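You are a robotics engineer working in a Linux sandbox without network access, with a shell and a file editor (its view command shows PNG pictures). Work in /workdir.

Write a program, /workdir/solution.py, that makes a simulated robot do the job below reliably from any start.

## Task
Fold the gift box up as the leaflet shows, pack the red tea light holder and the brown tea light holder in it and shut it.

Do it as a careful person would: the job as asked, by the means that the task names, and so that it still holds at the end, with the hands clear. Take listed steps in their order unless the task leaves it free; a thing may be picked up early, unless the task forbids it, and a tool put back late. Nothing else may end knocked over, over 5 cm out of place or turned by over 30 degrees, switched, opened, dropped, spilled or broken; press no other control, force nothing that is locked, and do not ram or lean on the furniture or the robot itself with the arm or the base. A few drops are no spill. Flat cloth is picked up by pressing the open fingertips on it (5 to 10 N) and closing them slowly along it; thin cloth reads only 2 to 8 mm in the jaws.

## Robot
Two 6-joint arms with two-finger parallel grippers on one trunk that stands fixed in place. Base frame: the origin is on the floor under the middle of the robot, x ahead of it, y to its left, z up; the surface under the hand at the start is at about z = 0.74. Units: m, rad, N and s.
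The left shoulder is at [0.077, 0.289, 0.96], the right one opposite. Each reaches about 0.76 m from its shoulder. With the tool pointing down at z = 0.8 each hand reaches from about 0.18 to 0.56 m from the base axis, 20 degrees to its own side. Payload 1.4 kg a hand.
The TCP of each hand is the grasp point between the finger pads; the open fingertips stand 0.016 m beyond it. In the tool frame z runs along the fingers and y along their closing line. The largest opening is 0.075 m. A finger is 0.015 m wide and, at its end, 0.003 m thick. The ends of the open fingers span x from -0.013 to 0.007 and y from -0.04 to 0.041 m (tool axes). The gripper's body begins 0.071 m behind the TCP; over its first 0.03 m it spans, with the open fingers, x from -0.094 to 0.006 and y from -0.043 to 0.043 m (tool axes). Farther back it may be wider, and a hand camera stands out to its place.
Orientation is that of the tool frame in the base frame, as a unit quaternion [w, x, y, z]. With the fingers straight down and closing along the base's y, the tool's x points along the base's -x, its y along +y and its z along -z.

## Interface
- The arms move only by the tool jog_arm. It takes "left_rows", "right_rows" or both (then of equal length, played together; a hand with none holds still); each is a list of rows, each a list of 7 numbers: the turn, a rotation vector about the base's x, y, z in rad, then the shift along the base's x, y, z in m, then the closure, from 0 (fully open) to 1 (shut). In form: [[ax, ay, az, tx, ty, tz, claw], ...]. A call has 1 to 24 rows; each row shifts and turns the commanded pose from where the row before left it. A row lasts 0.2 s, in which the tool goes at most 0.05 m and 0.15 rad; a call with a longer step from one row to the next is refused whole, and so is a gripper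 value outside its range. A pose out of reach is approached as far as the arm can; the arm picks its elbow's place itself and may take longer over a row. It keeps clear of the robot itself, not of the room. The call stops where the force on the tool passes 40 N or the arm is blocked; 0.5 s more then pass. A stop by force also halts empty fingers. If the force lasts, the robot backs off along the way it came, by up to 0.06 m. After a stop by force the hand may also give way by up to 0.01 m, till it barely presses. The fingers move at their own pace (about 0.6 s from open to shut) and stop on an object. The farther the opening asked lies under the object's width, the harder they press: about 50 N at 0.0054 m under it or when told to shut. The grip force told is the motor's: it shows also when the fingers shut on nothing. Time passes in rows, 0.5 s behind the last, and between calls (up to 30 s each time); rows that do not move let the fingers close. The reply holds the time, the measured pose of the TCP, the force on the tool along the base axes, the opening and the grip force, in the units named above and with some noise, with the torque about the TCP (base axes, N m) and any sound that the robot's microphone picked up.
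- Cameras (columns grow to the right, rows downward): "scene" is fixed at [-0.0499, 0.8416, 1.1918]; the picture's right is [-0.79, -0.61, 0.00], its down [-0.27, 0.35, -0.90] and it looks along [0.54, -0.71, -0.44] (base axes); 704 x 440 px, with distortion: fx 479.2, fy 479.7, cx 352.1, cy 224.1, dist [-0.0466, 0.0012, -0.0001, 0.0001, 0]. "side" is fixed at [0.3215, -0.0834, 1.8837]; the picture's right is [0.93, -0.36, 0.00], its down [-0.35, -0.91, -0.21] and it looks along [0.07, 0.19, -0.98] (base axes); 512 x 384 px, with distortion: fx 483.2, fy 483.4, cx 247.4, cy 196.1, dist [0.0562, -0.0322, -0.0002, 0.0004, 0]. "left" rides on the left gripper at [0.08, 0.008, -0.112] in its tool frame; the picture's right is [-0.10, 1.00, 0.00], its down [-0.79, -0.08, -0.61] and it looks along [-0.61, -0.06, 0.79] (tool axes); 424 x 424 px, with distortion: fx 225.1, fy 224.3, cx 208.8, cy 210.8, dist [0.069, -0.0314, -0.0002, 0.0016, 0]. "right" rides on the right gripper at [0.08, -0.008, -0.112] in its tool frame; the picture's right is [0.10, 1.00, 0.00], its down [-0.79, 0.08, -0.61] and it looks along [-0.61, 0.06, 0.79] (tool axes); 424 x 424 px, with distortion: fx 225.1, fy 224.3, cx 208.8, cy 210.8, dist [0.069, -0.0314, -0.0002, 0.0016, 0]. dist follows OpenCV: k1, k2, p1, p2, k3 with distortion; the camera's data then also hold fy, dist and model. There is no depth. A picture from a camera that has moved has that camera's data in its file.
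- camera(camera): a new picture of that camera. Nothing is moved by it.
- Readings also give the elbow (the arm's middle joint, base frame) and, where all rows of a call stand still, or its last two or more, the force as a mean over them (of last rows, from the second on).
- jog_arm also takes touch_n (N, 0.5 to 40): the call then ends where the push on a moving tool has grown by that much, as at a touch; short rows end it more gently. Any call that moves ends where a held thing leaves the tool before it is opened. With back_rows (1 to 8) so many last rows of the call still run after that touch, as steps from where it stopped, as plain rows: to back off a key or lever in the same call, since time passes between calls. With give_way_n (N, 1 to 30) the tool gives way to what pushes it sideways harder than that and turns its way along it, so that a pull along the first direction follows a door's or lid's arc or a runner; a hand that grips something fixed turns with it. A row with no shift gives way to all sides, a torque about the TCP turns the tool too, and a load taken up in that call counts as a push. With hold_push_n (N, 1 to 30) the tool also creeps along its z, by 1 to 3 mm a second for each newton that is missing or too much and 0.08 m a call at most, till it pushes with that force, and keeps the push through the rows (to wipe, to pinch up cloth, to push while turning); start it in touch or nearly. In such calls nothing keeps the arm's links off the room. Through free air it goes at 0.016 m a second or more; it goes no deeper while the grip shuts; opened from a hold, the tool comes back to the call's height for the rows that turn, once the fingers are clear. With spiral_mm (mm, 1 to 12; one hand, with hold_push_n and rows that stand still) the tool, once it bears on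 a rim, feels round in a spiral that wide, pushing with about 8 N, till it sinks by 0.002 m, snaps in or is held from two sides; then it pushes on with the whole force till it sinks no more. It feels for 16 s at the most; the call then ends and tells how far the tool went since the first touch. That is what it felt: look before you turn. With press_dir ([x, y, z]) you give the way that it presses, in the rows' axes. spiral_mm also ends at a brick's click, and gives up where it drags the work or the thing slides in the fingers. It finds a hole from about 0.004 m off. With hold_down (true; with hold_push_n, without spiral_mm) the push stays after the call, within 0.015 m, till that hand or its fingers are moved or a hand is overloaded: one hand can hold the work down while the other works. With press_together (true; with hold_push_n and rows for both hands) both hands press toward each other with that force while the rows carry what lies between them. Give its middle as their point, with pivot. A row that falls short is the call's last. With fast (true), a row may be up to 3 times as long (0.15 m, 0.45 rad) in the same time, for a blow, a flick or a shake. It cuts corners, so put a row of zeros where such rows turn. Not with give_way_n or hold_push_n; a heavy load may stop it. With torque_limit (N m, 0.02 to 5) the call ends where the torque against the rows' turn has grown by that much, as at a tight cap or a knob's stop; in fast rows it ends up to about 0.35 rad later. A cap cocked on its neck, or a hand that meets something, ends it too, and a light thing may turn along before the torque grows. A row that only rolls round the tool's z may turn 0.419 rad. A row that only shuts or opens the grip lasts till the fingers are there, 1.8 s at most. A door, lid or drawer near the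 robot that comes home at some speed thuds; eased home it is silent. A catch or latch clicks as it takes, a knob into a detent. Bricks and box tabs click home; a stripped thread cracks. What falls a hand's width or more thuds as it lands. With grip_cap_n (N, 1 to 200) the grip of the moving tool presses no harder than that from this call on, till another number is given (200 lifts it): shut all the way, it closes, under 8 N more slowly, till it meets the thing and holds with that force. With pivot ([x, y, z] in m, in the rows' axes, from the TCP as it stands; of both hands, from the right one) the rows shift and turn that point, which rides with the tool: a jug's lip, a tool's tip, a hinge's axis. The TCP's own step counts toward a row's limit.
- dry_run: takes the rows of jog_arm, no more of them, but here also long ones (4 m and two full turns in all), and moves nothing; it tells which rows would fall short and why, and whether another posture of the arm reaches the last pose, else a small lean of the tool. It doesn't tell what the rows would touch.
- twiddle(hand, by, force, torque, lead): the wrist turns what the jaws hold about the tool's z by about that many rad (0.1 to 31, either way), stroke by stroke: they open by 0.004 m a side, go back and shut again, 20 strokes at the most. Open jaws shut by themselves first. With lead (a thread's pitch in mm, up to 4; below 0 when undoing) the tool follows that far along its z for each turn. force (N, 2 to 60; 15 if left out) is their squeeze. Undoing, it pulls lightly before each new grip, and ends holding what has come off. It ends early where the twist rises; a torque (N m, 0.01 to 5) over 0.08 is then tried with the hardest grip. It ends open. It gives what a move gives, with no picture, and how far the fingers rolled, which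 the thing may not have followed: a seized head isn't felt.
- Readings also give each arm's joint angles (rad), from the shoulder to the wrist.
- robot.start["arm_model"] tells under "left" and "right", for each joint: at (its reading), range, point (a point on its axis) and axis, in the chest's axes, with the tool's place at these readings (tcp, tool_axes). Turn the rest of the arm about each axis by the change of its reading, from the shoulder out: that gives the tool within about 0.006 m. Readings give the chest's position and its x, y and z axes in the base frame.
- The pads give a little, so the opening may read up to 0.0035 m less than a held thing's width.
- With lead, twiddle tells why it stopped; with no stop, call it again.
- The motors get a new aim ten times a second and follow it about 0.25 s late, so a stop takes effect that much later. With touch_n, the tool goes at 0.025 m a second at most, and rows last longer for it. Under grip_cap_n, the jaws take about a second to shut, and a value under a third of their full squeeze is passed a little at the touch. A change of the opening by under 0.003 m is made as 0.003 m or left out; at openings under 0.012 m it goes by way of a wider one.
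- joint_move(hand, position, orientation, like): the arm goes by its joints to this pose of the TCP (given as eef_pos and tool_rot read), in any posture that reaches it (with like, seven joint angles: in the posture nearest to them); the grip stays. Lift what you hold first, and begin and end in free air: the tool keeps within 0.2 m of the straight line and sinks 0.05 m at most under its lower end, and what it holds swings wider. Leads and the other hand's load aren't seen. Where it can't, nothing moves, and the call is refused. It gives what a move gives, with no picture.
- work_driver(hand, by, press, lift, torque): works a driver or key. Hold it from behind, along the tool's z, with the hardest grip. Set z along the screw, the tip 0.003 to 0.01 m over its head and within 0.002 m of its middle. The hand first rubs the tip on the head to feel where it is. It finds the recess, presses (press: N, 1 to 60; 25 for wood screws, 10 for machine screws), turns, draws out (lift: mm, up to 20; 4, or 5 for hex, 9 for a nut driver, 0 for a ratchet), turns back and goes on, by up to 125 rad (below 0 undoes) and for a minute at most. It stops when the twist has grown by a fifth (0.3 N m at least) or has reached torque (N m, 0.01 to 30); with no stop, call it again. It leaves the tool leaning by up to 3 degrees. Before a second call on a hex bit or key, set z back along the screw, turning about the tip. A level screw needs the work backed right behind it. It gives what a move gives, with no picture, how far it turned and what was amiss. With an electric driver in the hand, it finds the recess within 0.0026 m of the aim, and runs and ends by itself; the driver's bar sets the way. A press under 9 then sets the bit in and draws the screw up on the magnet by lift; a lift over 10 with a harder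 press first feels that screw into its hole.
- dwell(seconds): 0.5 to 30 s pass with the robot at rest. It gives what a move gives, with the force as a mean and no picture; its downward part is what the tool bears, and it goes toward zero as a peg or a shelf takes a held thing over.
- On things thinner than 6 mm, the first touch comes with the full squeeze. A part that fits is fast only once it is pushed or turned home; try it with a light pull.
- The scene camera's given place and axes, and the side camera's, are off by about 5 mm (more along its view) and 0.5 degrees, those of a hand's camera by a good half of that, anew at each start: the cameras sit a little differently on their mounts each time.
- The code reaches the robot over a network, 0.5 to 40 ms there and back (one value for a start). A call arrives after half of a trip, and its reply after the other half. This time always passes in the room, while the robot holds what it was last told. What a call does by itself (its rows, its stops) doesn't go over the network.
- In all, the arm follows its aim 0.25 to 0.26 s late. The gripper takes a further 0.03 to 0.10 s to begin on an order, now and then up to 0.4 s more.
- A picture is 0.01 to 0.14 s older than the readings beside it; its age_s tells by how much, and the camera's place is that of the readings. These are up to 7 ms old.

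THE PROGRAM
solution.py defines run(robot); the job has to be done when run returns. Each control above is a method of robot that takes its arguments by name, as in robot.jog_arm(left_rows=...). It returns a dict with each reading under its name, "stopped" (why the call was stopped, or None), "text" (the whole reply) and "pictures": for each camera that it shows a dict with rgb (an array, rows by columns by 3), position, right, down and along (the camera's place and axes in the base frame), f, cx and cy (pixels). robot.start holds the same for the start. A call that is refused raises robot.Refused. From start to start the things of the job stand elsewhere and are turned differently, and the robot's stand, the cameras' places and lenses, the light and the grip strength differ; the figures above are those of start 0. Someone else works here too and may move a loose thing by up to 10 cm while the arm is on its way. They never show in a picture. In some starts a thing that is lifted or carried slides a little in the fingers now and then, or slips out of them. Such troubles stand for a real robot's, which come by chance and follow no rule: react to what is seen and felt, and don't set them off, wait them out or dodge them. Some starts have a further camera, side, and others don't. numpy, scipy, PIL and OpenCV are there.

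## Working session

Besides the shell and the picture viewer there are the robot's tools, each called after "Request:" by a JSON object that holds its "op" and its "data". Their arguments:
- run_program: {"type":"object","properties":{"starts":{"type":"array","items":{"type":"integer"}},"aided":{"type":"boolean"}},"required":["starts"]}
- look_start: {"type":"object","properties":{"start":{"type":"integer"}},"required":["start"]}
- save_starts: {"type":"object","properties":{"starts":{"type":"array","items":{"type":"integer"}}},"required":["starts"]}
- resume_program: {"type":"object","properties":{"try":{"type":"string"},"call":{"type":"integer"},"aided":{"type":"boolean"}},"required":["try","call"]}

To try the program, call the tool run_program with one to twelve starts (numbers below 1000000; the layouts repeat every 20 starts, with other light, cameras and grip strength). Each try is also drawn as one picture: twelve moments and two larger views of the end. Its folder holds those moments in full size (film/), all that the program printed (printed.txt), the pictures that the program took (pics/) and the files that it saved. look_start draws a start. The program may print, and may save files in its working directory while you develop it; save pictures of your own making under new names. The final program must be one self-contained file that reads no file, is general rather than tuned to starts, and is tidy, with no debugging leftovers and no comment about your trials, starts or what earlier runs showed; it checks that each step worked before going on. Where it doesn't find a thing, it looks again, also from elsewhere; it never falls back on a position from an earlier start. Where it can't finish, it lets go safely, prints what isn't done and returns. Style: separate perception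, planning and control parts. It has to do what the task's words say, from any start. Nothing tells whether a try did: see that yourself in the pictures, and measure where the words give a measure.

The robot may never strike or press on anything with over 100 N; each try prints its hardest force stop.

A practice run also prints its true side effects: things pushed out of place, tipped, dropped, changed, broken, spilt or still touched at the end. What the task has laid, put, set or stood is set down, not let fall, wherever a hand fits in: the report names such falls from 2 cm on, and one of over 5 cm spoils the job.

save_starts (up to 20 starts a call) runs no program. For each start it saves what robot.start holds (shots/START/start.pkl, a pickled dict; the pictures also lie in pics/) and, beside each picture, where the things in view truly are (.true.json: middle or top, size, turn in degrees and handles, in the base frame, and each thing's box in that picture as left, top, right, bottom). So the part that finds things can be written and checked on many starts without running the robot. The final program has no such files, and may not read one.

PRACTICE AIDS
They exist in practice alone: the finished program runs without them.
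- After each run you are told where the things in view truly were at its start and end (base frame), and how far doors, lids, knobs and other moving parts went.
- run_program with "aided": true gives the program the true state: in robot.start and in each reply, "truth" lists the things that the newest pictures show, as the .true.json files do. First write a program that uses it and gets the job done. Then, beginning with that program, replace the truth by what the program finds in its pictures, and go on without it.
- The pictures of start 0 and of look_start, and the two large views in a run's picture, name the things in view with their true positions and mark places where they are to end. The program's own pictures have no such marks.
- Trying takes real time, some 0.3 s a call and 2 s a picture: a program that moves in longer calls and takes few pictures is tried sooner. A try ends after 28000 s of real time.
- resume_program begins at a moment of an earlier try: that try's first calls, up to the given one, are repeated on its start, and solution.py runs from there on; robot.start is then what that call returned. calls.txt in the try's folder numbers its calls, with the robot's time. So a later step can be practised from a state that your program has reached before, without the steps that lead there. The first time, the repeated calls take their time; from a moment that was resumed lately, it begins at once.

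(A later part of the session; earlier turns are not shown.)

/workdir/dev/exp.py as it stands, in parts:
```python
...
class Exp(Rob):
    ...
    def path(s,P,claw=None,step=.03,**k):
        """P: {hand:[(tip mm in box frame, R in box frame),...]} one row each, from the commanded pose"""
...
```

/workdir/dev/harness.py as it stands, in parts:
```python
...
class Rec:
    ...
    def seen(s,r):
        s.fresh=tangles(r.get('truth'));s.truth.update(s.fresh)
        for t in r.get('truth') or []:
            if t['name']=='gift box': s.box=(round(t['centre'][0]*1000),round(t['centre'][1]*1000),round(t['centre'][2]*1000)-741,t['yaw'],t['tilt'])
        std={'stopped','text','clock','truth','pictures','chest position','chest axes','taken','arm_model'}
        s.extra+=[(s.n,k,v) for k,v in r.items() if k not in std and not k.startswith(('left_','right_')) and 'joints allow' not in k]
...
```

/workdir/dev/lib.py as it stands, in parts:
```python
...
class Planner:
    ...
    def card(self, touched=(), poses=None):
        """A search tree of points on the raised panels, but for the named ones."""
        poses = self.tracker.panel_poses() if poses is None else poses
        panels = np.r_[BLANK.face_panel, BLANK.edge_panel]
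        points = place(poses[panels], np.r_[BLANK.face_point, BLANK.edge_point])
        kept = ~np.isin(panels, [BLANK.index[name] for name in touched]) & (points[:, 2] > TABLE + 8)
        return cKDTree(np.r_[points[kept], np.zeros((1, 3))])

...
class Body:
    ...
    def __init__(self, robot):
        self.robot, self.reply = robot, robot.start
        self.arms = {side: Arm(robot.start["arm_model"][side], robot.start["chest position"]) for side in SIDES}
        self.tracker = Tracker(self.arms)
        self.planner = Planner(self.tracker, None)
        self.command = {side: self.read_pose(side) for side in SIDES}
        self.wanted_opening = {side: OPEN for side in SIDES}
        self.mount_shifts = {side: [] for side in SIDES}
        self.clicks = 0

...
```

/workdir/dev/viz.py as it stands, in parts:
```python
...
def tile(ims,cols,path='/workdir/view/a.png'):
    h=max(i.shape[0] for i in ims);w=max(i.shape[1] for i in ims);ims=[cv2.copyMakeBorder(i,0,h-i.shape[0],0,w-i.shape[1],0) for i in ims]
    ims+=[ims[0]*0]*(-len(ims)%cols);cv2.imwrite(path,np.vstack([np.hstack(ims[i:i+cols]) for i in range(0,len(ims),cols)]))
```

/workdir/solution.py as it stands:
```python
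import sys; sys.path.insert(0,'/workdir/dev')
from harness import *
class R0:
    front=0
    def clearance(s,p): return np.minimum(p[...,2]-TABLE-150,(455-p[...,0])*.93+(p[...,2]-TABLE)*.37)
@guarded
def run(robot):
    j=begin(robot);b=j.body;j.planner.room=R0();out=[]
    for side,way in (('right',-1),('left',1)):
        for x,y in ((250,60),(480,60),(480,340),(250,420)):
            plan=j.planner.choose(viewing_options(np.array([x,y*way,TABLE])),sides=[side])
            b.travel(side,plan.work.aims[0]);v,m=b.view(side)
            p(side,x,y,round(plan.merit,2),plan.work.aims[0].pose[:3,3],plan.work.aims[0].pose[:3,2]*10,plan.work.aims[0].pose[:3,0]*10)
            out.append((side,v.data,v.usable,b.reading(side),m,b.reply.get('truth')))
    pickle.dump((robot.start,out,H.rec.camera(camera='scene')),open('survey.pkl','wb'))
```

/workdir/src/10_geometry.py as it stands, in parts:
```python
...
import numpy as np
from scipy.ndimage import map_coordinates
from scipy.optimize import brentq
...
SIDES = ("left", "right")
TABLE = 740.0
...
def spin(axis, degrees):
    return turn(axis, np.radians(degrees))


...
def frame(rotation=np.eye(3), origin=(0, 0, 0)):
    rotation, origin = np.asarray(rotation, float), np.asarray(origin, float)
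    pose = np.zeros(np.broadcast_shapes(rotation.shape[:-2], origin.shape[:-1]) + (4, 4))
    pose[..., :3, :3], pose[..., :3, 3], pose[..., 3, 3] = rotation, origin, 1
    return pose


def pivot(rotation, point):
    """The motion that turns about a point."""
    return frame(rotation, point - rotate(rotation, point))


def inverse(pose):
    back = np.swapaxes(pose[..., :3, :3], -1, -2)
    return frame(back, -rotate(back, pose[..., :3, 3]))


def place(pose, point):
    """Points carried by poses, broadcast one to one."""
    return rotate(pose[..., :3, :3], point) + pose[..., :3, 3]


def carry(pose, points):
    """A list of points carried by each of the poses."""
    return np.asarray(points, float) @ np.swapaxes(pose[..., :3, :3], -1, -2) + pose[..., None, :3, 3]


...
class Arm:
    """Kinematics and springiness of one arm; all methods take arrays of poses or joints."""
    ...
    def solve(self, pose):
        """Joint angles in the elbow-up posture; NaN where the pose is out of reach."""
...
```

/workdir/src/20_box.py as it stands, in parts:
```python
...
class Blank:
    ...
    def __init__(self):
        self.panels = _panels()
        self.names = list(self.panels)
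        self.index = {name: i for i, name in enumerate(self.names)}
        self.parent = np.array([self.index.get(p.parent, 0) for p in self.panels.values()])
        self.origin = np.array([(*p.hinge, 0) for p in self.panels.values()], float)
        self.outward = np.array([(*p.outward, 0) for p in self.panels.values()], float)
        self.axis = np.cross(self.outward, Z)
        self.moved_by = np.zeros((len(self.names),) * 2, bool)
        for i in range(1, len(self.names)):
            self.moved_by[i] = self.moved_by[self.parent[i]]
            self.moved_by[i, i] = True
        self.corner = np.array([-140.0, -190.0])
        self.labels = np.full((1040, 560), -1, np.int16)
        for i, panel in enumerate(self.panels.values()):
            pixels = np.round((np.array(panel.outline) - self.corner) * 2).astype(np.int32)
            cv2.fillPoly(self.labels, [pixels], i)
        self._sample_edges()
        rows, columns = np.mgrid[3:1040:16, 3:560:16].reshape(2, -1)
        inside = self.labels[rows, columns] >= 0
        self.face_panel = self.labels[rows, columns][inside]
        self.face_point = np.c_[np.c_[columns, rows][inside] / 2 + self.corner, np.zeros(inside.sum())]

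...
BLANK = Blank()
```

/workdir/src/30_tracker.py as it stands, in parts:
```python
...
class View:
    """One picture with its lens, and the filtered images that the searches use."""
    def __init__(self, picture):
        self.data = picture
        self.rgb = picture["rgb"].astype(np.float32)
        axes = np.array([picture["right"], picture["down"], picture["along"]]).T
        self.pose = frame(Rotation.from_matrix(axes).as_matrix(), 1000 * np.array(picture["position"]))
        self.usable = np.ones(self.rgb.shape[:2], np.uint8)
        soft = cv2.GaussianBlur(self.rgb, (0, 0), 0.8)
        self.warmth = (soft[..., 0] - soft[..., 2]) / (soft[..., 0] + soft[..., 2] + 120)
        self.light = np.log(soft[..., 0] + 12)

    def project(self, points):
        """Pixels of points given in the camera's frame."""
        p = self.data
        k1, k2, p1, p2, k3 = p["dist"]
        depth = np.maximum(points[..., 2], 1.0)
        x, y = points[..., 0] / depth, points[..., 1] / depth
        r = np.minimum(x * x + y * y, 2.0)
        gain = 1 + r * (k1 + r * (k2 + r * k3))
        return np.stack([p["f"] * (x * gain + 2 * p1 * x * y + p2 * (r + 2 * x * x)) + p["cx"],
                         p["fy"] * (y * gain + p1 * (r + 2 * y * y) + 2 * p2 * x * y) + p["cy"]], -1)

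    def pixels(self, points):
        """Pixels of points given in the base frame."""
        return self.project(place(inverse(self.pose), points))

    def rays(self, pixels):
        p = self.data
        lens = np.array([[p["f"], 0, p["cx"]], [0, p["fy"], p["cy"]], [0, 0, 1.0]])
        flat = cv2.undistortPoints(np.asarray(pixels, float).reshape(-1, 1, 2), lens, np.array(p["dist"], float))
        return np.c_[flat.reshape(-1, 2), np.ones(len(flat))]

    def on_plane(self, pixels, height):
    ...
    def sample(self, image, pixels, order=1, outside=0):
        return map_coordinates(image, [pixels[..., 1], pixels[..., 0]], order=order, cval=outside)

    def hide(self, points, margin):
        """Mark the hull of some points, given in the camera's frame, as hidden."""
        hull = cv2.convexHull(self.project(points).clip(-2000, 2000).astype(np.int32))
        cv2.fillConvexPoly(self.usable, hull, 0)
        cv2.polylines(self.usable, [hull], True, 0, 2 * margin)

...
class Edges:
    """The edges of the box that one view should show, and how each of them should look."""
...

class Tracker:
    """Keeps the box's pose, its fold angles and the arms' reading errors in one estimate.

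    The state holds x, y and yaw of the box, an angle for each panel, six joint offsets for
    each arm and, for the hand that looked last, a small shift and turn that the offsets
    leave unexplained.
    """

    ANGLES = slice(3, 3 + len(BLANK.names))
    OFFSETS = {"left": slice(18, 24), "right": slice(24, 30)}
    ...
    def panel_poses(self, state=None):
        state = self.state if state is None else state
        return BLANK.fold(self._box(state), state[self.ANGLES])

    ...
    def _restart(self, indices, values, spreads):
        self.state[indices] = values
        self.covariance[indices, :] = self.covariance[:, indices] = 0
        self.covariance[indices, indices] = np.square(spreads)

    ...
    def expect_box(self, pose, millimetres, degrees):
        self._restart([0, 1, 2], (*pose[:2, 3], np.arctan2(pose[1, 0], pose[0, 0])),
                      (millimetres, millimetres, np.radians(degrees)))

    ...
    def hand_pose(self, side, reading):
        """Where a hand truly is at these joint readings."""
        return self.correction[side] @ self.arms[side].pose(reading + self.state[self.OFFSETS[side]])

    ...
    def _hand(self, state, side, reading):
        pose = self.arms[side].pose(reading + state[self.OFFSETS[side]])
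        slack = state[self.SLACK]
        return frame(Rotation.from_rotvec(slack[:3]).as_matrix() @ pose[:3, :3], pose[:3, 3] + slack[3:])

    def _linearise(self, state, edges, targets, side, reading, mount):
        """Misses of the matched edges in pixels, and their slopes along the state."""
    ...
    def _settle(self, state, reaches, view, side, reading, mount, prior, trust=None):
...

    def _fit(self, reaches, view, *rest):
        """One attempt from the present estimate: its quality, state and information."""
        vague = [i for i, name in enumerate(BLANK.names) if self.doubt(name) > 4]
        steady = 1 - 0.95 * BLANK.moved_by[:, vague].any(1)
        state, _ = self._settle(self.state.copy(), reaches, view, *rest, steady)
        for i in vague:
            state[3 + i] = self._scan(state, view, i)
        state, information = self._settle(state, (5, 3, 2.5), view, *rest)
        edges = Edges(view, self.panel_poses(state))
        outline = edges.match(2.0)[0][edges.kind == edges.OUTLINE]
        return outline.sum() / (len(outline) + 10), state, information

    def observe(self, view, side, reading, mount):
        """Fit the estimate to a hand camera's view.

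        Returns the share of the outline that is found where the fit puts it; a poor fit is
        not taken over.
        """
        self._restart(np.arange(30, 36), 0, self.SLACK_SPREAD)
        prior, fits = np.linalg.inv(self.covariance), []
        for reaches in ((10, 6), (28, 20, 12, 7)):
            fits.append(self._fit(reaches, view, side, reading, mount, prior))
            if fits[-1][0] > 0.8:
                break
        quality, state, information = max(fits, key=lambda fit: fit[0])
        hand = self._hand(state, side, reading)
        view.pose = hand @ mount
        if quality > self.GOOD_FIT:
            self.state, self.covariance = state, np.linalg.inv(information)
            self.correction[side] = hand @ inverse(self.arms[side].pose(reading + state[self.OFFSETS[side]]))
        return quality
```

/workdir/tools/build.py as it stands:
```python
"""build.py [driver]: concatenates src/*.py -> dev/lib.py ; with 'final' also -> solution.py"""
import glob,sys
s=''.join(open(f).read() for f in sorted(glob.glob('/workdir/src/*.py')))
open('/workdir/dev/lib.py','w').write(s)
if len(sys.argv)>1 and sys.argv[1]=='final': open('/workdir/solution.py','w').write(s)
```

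```bash
cd /workdir && cat > dev/sv.py <<'E'
"""offline access to surveys"""
import sys,glob; sys.path.insert(0,'/workdir/dev')
from viz import *
import pickle
np.set_printoptions(precision=2,suppress=True,linewidth=200)
def load(d):
    start,out,scene=pickle.load(open(f'/workdir/runs/{d}/survey.pkl','rb'))
    return start,out,scene
RUNS=['048_start10']+[f'049_start{i}' for i in (20,23,25,28,34,38)]
def truth(start,out):
    T={}
    for tr in [start.get('truth')]+[o[5] for o in out]:
        for t in tr or []: T[(t['name'],tuple(t['centre']))]=t
    box=[t for t in T.values() if t['name']=='gift box'][0]
    return (box['centre'][0]*1000,box['centre'][1]*1000,box['yaw']),[np.array(t['centre'][:2])*1000 for t in T.values() if t['name']=='tea light holder'],list(T.values())
E
cat > /tmp/c.py <<'E'
import sys; sys.path.insert(0,'/workdir/dev')
from sv import *
import json
ims=[]
for d in RUNS:
    start,out,scene=load(d)
    for side in ('left','right','scene'):
        H=np.zeros((200,200))
        pics=[(o[1],o[2]) for o in out if o[0]==side] if side!='scene' else [(scene['pictures']['scene'],None)]
        for pic,us in pics:
            s=cv2.GaussianBlur(pic['rgb'].astype(np.float32),(0,0),1.0)+4
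            u=np.log(s[...,0]/s[...,1]);v=np.log(s[...,2]/s[...,1])
            m=(s.max(2)>30)&(us>0 if us is not None else True)
            H+=np.histogram2d(v[m],u[m],200,[(-0.9,0.3),(-0.4,0.8)])[0]
        im=cv2.applyColorMap((np.log1p(H)/np.log1p(H.max())*255).astype(np.uint8),cv2.COLORMAP_JET)
        for k in range(-4,9,2): cv2.line(im,(int((k/10+.4)/1.2*200),0),(int((k/10+.4)/1.2*200),6+6*(k==0)),(255,255,255))
        for k in range(-8,3,2): cv2.line(im,(0,int((k/10+.9)/1.2*200)),(6+6*(k==0),int((k/10+.9)/1.2*200)),(255,255,255))
        ims.append(im)
tile([ims[i] for k in range(3) for i in range(k,21,3)],7)
E
python3 /tmp/c.py
```

```text
(no output)
```

View /workdir/view/a.png

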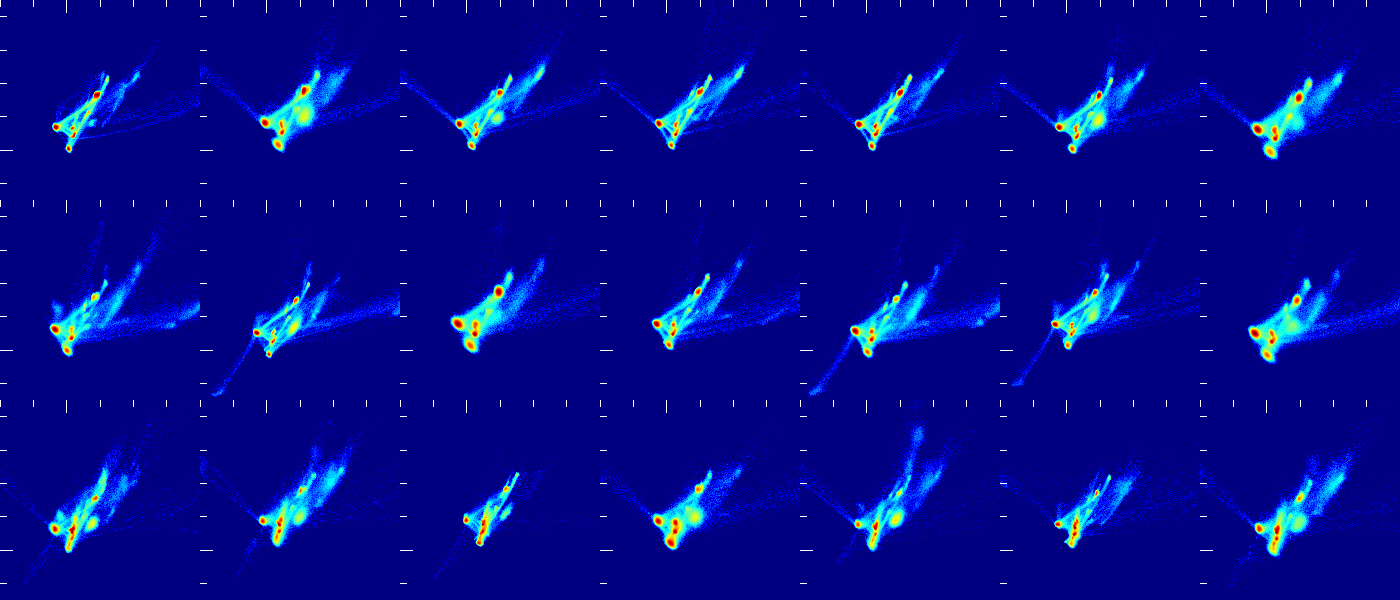

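```bash
cd /workdir && python3 - <<'E'
import re
s=open('src/30_tracker.py').read()
s=s.replace('''        self.light = np.log(soft[..., 0] + 12)

''','''        self.light = np.log(soft[..., 0] + 12)
        soft = np.log(cv2.GaussianBlur(self.rgb, (0, 0), 1.0) + 4)
        self.hue = soft[..., [0, 2]] - soft[..., [1]]
        self.table = self.card = self.wax = self.wood = None

    def table_colour(self):
        """Hue and lightness of the table, which is the greenest large area."""
        colours = np.dstack([self.hue, self.light])[(self.usable > 0) & (self.light > 3.7)][::7]
        colour = np.median(colours[colours[:, 0] <= np.percentile(colours[:, 0], 6)], 0)
        for _ in range(4):
            colour = np.median(colours[np.linalg.norm((colours - colour)[:, :2], axis=1) < 0.04], 0)
        return colour

    def classify(self, table_colour):
        """Sort the pixels by how their colour differs from the table's."""
        red, blue = np.moveaxis(self.hue - table_colour[:2], -1, 0)
        shown = self.usable > 0
        self.table = shown & (np.hypot(red, blue / 1.4) < 0.052)
        self.card = shown & (red > 0.17) & (red < 0.4) & (abs(blue + 0.19 + 1.25 * (red - 0.245)) < 0.085)
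        self.wax = shown & (np.hypot(red - 0.1, blue - 0.02) < 0.1) & (self.light > table_colour[2] + 0.25)
        self.wood = shown & (red + 0.7 * blue > 0.19)

''')
s=s.replace('''    def hide(self, points, margin):''','''    def from_above(self, image, centre, height, cell, count):
        """An image of this view redrawn on a level square of count by count cells; rows run along y."""
        steps = (np.arange(count) - count // 2) * cell
        x, y = np.meshgrid(centre[0] + steps, centre[1] + steps)
        pixels = self.pixels(np.dstack([x, y, np.full_like(x, height)])).astype(np.float32)
        return cv2.remap(image.astype(np.float32), pixels, None, cv2.INTER_LINEAR)

    def hide(self, points, margin):''')
s=s.replace('''class Tracker:
    """Keeps''','''def draw_box(poses, to_pixels, shape):
    """The box's silhouette in an image, given the mapping from points to its pixels."""
    image = np.zeros(shape, np.uint8)
    for pose, corners in zip(poses, BLANK.corners):
        cv2.fillPoly(image, [np.round(to_pixels(carry(pose, corners)).clip(-9999, 9999)).astype(np.int32)], 1)
    return image


def overlap(view, poses):
    """How well the box's silhouette covers the card and spares the table, from 0 to 1."""
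    box = draw_box(poses, view.pixels, view.usable.shape) > 0
    near = cv2.dilate(box.astype(np.uint8), np.ones((61, 61), np.uint8)) > 0
    return (box & view.card).sum() / (((box & view.table) | (near & view.card)).sum() + 300)


def search_box(views, poses, reach, turns):
    """The motion over the table, within reach and among the turns, that best lays the box on the card seen."""
    cell, count, middle = 4.0, 200, poses[0, :3, 3]
    margin, scores = int(reach / cell), 0

    def shadow(eye):
        def to_pixels(points):
            rays = points - eye
            ground = eye + rays * (middle[2] - eye[2]) / np.minimum(rays[:, 2:], -30)
            return (ground - middle)[:, :2] / cell + count // 2
        return to_pixels

    spins = pivot(spin(Z, turns), middle)
    for view in views:
        evidence = view.from_above(1.0 * view.card - view.table, middle, middle[2], cell, count + 2 * margin)
        drawings = [draw_box(motion @ poses, shadow(view.pose[:3, 3]), (count, count)) for motion in spins]
        scores += np.array([cv2.matchTemplate(evidence, d.astype(np.float32), cv2.TM_CCORR) for d in drawings])
    k, row, column = np.unravel_index(scores.argmax(), scores.shape)
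    return frame(origin=(cell * (column - margin), cell * (row - margin), 0)) @ spins[k]


class Tracker:
    """Keeps''')
s=s.replace('''    def _fit(self, reaches, view, *rest):
        """One attempt from the present estimate: its quality, state and information."""''','''    def _searched(self, reach, view, side, reading, mount, prior):
        """The likeliest state in which the box covers the card that the view shows."""
        state, poses = self.state.copy(), self.panel_poses()
        view.pose = self._hand(state, side, reading) @ mount
        for share in (1, 0.4, 0.15):
            poses = search_box([view], poses, share * reach, np.linspace(-1, 1, 13) * share * reach / 4) @ poses
        edges = Edges(view, poses)
        for _ in range(5):
            miss, slopes = self._linearise(state, edges, edges.pixel, side, reading, mount)
            weighted = slopes.T / self.PIXEL_NOISE ** 2
            state -= np.linalg.solve(prior + weighted @ slopes, weighted @ miss + prior @ (state - self.state))
        return state

    def _fit(self, state, reaches, view, *rest):
        """One attempt from a first guess: its quality, state and information."""''')
s=s.replace("state, _ = self._settle(self.state.copy(), reaches, view, *rest, steady)","state, _ = self._settle(state, reaches, view, *rest, steady)")
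a=s.index("    def observe(")
s=s[:a]+'''    def observe(self, view, side, reading, mount, search=0.0):
        """Fit the estimate to a hand camera's view, if need be searching so far round for the box.

        Returns the share of the outline that is found where the fit puts it; a poor fit is
        not taken over.
        """
        self._restart(np.arange(30, 36), 0, self.SLACK_SPREAD)
        setting, fits = (view, side, reading, mount, np.linalg.inv(self.covariance)), []
        first = self._searched(search, *setting) if search else self.state
        for reaches in ((10, 6), (28, 20, 12, 7)):
            fits.append(self._fit(first.copy(), reaches, *setting))
            if fits[-1][0] > 0.8:
                break
        quality, state, information = max(fits, key=lambda fit: fit[0])
        if quality > self.GOOD_FIT:
            self.state, self.covariance = state, np.linalg.inv(information)
            self.correction[side] = self._hand(state, side, reading) @ inverse(
                self.arms[side].pose(reading + state[self.OFFSETS[side]]))
        view.pose = self.hand_pose(side, reading) @ mount
        return quality
'''
open('src/30_tracker.py','w').write(s)
s=open('src/20_box.py').read()
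s=s.replace('''        self.axis = np.cross(self.outward, Z)
''','''        self.axis = np.cross(self.outward, Z)
        self.corners = [np.c_[p.outline, np.zeros(len(p.outline))] for p in self.panels.values()]
''')
s=s.replace('''        for i, panel in enumerate(self.panels.values()):
            corners = np.c_[panel.outline, np.zeros(len(panel.outline))]
            for k,''','''        for i, corners in enumerate(self.corners):
            for k,''')
open('src/20_box.py','w').write(s)
s=open('src/10_geometry.py').read()
s=s.replace("from scipy.ndimage import map_coordinates","from scipy.ndimage import distance_transform_edt, map_coordinates")
open('src/10_geometry.py','w').write(s)
E
cat > src/40_scene.py <<'E'


HOLDER_RADIUS = 28.5
HOLDER_HEIGHT = 19.0


@dataclass
class Holder:
    """A tea light holder as one view shows it."""

    place: np.ndarray
    redness: float
    clarity: float


def find_holders(view, centre, reach, level=TABLE):
    """The holders that stand at a level within reach of a point: white wax in a ring of red or brown wood."""
    cell, height = 1.5, level + HOLDER_HEIGHT - 1
    count = 2 * int((reach + 35) / cell)
    wax, wood, shown, red = (view.from_above(image, centre, height, cell, count)
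                             for image in (view.wax, view.wood, view.usable, view.hue[..., 0]))
    radius = np.hypot(*np.mgrid[-20:21, -20:21]) * cell
    core, ring = (np.float32(mask / mask.sum()) for mask in (radius < 15, (radius > 22) & (radius < 26)))
    clarity = cv2.filter2D(wax, -1, core) * cv2.filter2D(wood, -1, ring) * (cv2.filter2D(shown, -1, ring) > 0.9)
    holders = []
    while clarity.max() > 0.42:
        row, column = np.unravel_index(clarity.argmax(), clarity.shape)
        rows, columns = np.mgrid[:count, :count]
        distance = np.hypot(rows - row, columns - column) * cell
        moments = cv2.moments(wax * (distance < 25))
        middle = np.array([moments["m10"], moments["m01"]]) / moments["m00"]
        holders.append(Holder(np.r_[centre[:2] + (middle - count // 2) * cell, level],
                              np.median(red[(distance > 22) & (distance < 26)]), clarity.max()))
        clarity[distance < 45] = 0
    return holders


class Room:
    """What stands on the table round the box, as a height for every spot.

    Until it has been surveyed, the whole table counts as crowded and the leaflets as near.
    """

    CELL = 5.0
    CORNER = np.array([60.0, -800.0, TABLE])
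    SHAPE = (140, 340, 70)
    CROWDED = 150.0
    LEAFLET_SLOPE = 2.6
    LEAFLET_HEIGHT = 300.0

    def __init__(self):
        self.x, self.y, self.z = (low + self.CELL * np.arange(n) for low, n in zip(self.CORNER, self.SHAPE))
        self.front = 230.0
        self.heights = np.maximum(self.CROWDED, self._bank(np.full(len(self.y), 455.0)))
        self.furnish([])

    def _bank(self, foot):
        return np.clip((self.x[:, None] - foot) * self.LEAFLET_SLOPE, 0, self.LEAFLET_HEIGHT)

    def _round(self, point, radius):
        return np.hypot(self.x[:, None] - point[0], self.y - point[1]) < radius

    def survey(self, views, poses, holders):
        """Carve away all space through which some view shows bare table or the blank."""
        levels = np.arange(0, self.CROWDED + 1, 10)
        points = np.stack(np.meshgrid(self.x, self.y, TABLE + levels, indexing="ij"), -1)
        free, table = np.zeros(points.shape[:3], bool), np.zeros(points.shape[:2], bool)
        free[..., -1] = True
        for view in views:
            blank = cv2.dilate(draw_box(poses, view.pixels, view.usable.shape), np.ones((9, 9), np.uint8)) > 0
            bare = cv2.medianBlur(np.uint8(view.table | (view.card & blank)), 3)
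            bare = cv2.morphologyEx(bare, cv2.MORPH_CLOSE, np.ones((4, 4), np.uint8))
            pixels = view.pixels(points)
            free |= view.sample(cv2.erode(bare, np.ones((5, 5), np.uint8)), pixels, 0) > 0
            table |= view.sample(cv2.medianBlur(np.uint8(view.table), 5), pixels[:, :, 0], 0) > 0
        heights = levels[free.argmax(-1)]
        rows = table.sum(0) > 20
        self.front = np.percentile(self.x[table.argmax(0)][rows], 25)
        blank = draw_box(poses, lambda p: (p - self.CORNER)[:, 1::-1] / self.CELL, heights.shape)
        heights[cv2.dilate(blank, np.ones((3, 3), np.uint8)) > 0] = 0
        for holder in holders:
            heights[self._round(holder.place, HOLDER_RADIUS + 17)] = 0
        foot = np.where(rows, self.x[::-1][(heights[::-1] == 0).argmax(0)], self.x[-1])
        heights = np.where(self.x[:, None] > foot, self._bank(foot), heights)
        heights[self.x < self.front + 15] = 0
        self.heights = heights
        self.furnish(holders)

    def furnish(self, holders):
        """Work out the distance from every point to the things, these holders included."""
        heights = self.heights.copy()
        for holder in holders:
            heights[self._round(holder.place, HOLDER_RADIUS)] = HOLDER_HEIGHT + 2
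        self.distance = np.float32(distance_transform_edt(self.z - TABLE >= heights[..., None], self.CELL))

    def clearance(self, points):
        cells = ((points - self.CORNER) / self.CELL + 0.5).astype(int).clip(0, np.array(self.SHAPE) - 1)
        return self.distance[cells[..., 0], cells[..., 1], cells[..., 2]]
E
python3 tools/build.py
cat > /tmp/c.py <<'E'
import sys; sys.path.insert(0,'/workdir/dev')
from sv import *
import time
ims=[]
for d in RUNS:
    t0=time.time()
    start,out,scene=load(d);box,hold,things=truth(start,out)
    arms={s:Arm(start['arm_model'][s],start['chest position']) for s in SIDES};T=Tracker(arms)
    shots=[]
    for side,pic,us,rd,m,_ in out:
        v=View(pic);v.usable=us;v.pose=T.hand_pose(side,rd)@m;shots.append((v,side,rd,m))
    for side in SIDES:
        vs=[s[0] for s in shots if s[1]==side];c=np.median([v.table_colour() for v in vs],0)
        for v in vs:v.classify(c)
    sc=View(scene['pictures']['scene']);sc.classify(sc.table_colour())
    T.expect_box(frame(origin=(340,100,0)),40,8)
    M=search_box([s[0] for s in shots]+[sc],T.panel_poses(),300,np.arange(-180,180,6.))@T.box
    T.expect_box(M,30,6);t1=time.time()
    o=f'{d} true {box} coarse {T.state[:2].round()} {np.degrees(T.state[2]):.0f} q '
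    for s in sorted(shots,key=lambda s:-s[0].card.sum()):
        if s[0].card.sum()>4000: o+=f'{s[1][0]}{T.observe(*s,search=70):.2f}/{overlap(s[0],T.panel_poses()):.2f} '
    o+=f'-> {T.state[:2].round()} {np.degrees(T.state[2]):.1f}';t2=time.time()
    print(o)
    for v,side,rd,m in shots: v.pose=T.hand_pose(side,rd)@m
    H=[]
    for v,side,rd,m in shots+[(sc,'scene',0,0)]:
        for h in find_holders(v,np.array([400,0,0.]),480):
            k=min(hold,key=lambda a:np.linalg.norm(a-h.place[:2]));H.append((side[0],(h.place[:2]-k).round().astype(int).tolist(),round(h.redness,1),round(h.clarity,1)))
    print('  ',str(H).replace('np.float32','').replace(' ',''));t3=time.time()
    R=Room();R.survey([s[0] for s in shots],T.panel_poses(),[Holder(np.r_[h,TABLE],0,0) for h in hold])
    print('   front',R.front,'times',np.round([t1-t0,t2-t1,t3-t2,time.time()-t3],1))
    im=cv2.applyColorMap(np.uint8(np.clip(R.heights*1.3,0,255)),cv2.COLORMAP_JET);im[R.heights==0]=255
    for t in things:
        if 'gift box' not in t['name'] or 'leaflet' in t['name']: cv2.circle(im,tuple(int(x) for x in ((np.array(t['centre'][:2])*1000-R.CORNER[:2])/5)[::-1]),1,(0,0,0),-1)
    im[draw_box(T.panel_poses(), lambda p: (p - R.CORNER)[:, 1::-1] / R.CELL, R.heights.shape)>0]//=2
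    ims.append(cv2.resize(im[::-1,::-1],None,fx=2,fy=2,interpolation=0))
tile(ims,2)
E
python3 /tmp/c.py
```

```text
Traceback (most recent call last):
  File "/tmp/c.py", line 7, in <module>
    start,out,scene=load(d);box,hold,things=truth(start,out)
                                            ~~~~~^^^^^^^^^^^
  File "/workdir/dev/sv.py", line 13, in truth
    for t in tr or []: T[(t['name'],tuple(t['centre']))]=t
                                          ~^^^^^^^^^^
KeyError: 'centre'
```

View /workdir/view/a.png

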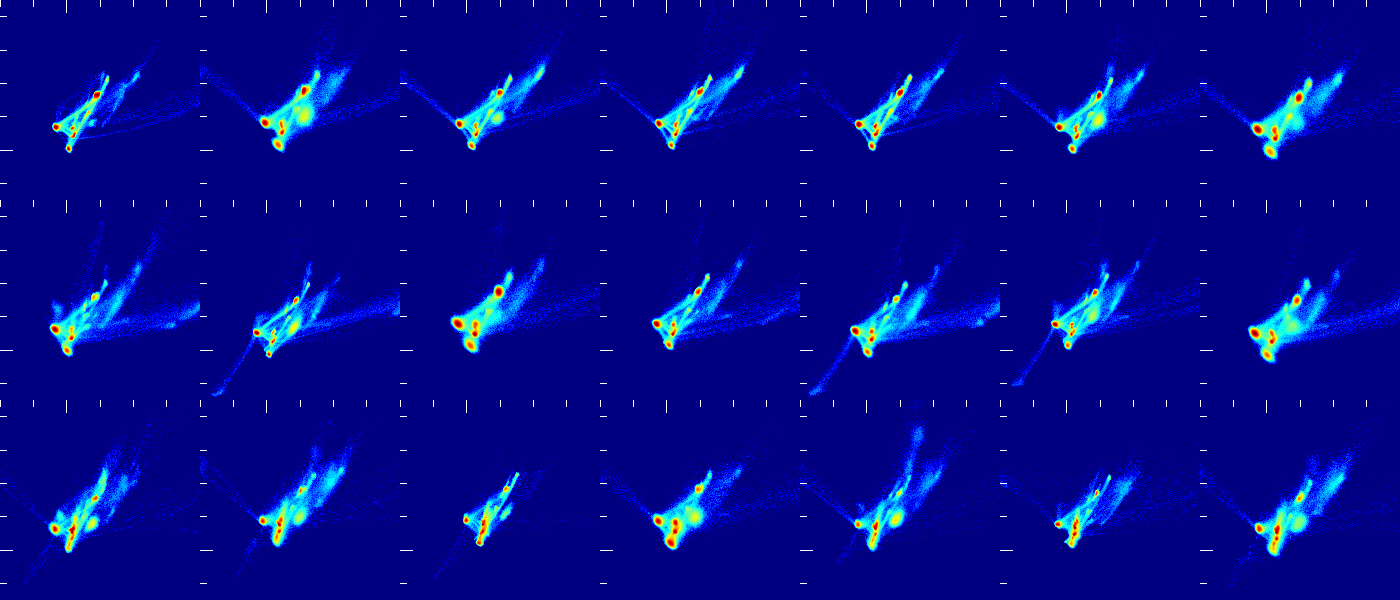

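```bash
cd /workdir && sed -i "s/for t in tr or \[\]: T\[/for t in [t for t in tr or [] if 'centre' in t]: T[/" dev/sv.py && python3 /tmp/c.py
```

```text
048_start10 true (280.0, 261.0, 2.0) coarse [280. 268.] 0 q l0.73/0.99 l0.94/0.94 l0.67/0.99 l0.94/0.98 r0.90/0.98 r0.88/0.92 -> [274. 258.] 0.6
   [('r',[-4,-3],(0.6),(1.0)),('r',[-11,-3],(0.2),(0.6)),('r',[-19,-1],(0.2),(0.5)),('l',[-11,-2],(0.6),(1.0)),('l',[-11,-5],(0.2),(0.6)),('s',[-14,13],(0.3),(0.9))]
   front 145.0 times [2.5 2.3 2.6 1.4]
049_start20 true (386.0, 145.0, 23.0) coarse [396. 140.] 24 q l0.92/0.97 l0.93/0.94 l0.94/0.96 l0.84/0.94 r0.91/0.92 r0.94/0.97 r0.91/0.77 r0.81/0.95 -> [369. 144.] 23.1
   [('r',[-24,5],(0.7),(1.0)),('r',[-27,5],(0.2),(0.5)),('r',[-18,6],(0.7),(1.0)),('r',[-20,5],(0.2),(0.5)),('r',[-17,1],(0.7),(1.0)),('l',[165,-385],(0.2),(0.5)),('l',[-15,-1],(0.9),(1.0)),('l',[-16,-1],(0.3),(0.6)),('s',[7,-77],(0.3),(0.8))]
   front 210.0 times [2.5 2.2 2.6 1.7]
049_start23 true (308.0, -83.0, -3.0) coarse [ 304. -104.] -6 q r0.93/0.99 l0.96/0.98 r0.94/0.98 l0.95/0.99 r0.92/0.99 r0.79/0.96 l0.92/0.96 l0.83/0.87 -> [305. -75.] -1.6
   [('r',[1,16],(0.6),(0.6)),('r',[9,15],(0.6),(1.0)),('r',[224,-322],(0.3),(0.5)),('r',[6,10],(0.2),(0.7)),('l',[8,5],(0.7),(1.0))]
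   front 165.0 times [2.4 2.4 2.5 1.5]
049_start25 true (285.0, 52.0, 20.0) coarse [280.  48.] 18 q l0.80/0.98 l0.93/0.95 r0.72/0.97 l0.70/0.96 r0.91/0.94 r0.91/0.88 l0.33/0.00 r0.88/0.82 -> [278.  54.] 19.6
   [('r',[-6,5],(0.6),(1.0)),('r',[-6,6],(0.3),(0.7)),('r',[-5,8],(0.3),(1.0)),('r',[-7,5],(0.3),(1.0)),('r',[-7,5],(0.2),(0.6)),('l',[-1,-2],(0.3),(0.6)),('s',[1,-3],(0.4),(0.7)),('s',[-1,-3],(0.2),(0.6))]
   front 130.0 times [2.4 2.6 2.5 1.6]
049_start28 true (250.0, 188.0, -7.0) coarse [264. 196.] -6 q l0.77/0.99 l0.92/0.98 l0.92/0.98 l0.66/0.98 r0.67/0.98 r0.00/0.00 -> [233. 192.] -5.8
   [('r',[-9,8],(0.6),(1.0)),('r',[-14,8],(0.2),(0.5)),('r',[-11,7],(0.3),(1.0)),('r',[-10,-1],(0.2),(0.7)),('r',[560,-412],(0.1),(0.5)),('r',[320,-195],(0.1),(0.4)),('r',[-9,-2],(0.7),(1.0)),('r',[303,-320],(0.1),(0.5)),('r',[299,-264],(0.1),(0.4)),('l',[-8,-3],(0.7),(1.0)),('l',[-10,0],(0.2),(0.7)),('l',[314,-412],(0.2),(0.5)),('l',[-8,1],(0.3),(1.0)),('l',[-13,8],(0.3),(0.7)),('s',[13,-11],(0.3),(0.9))]
   front 135.0 times [2.4 2.4 2.7 1.5]
049_start34 true (378.0, 92.0, -14.0) coarse [368.  84.] -18 q l0.93/0.97 l0.95/0.92 l0.95/0.93 r0.89/0.90 r0.93/0.93 l0.95/0.95 r0.91/0.97 r0.88/0.81 -> [380. 101.] -12.2
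   [('r',[6,11],(0.2),(0.6)),('r',[4,20],(0.5),(1.0)),('r',[9,14],(0.2),(0.9)),('r',[10,13],(0.5),(1.0)),('r',[13,10],(0.2),(0.9)),('r',[184,-270],(0.2),(0.4)),('r',[180,-327],(0.1),(0.4)),('r',[10,12],(0.2),(0.6)),('r',[234,-282],(0.1),(0.4)),('r',[235,-227],(0.1),(0.4)),('l',[12,3],(0.2),(0.6)),('l',[10,-348],(0.2),(0.4)),('l',[17,7],(0.6),(1.0)),('s',[17,12],(0.6),(1.0)),('s',[9,8],(0.3),(0.7))]
   front 220.0 times [2.3 2.1 2.6 1.4]
049_start38 true (334.0, 97.0, 33.0) coarse [332. 104.] 36 q l0.89/0.97 l0.92/0.96 l0.75/0.96 r0.82/0.96 r0.91/0.92 l0.88/0.71 r0.88/0.96 r0.90/0.80 -> [330.  87.] 30.9
   [('r',[-8,-3],(0.6),(1.0)),('r',[-9,0],(0.2),(1.0)),('r',[-8,-4],(0.7),(1.0)),('r',[-7,-8],(0.8),(1.0)),('r',[-10,-7],(0.6),(1.0)),('r',[-11,-3],(0.2),(0.7)),('l',[-11,-18],(0.7),(1.0)),('l',[-13,-19],(0.3),(0.9)),('s',[-14,-41],(0.3),(0.9))]
   front 165.0 times [2.3 2.1 2.5 1.6]
```

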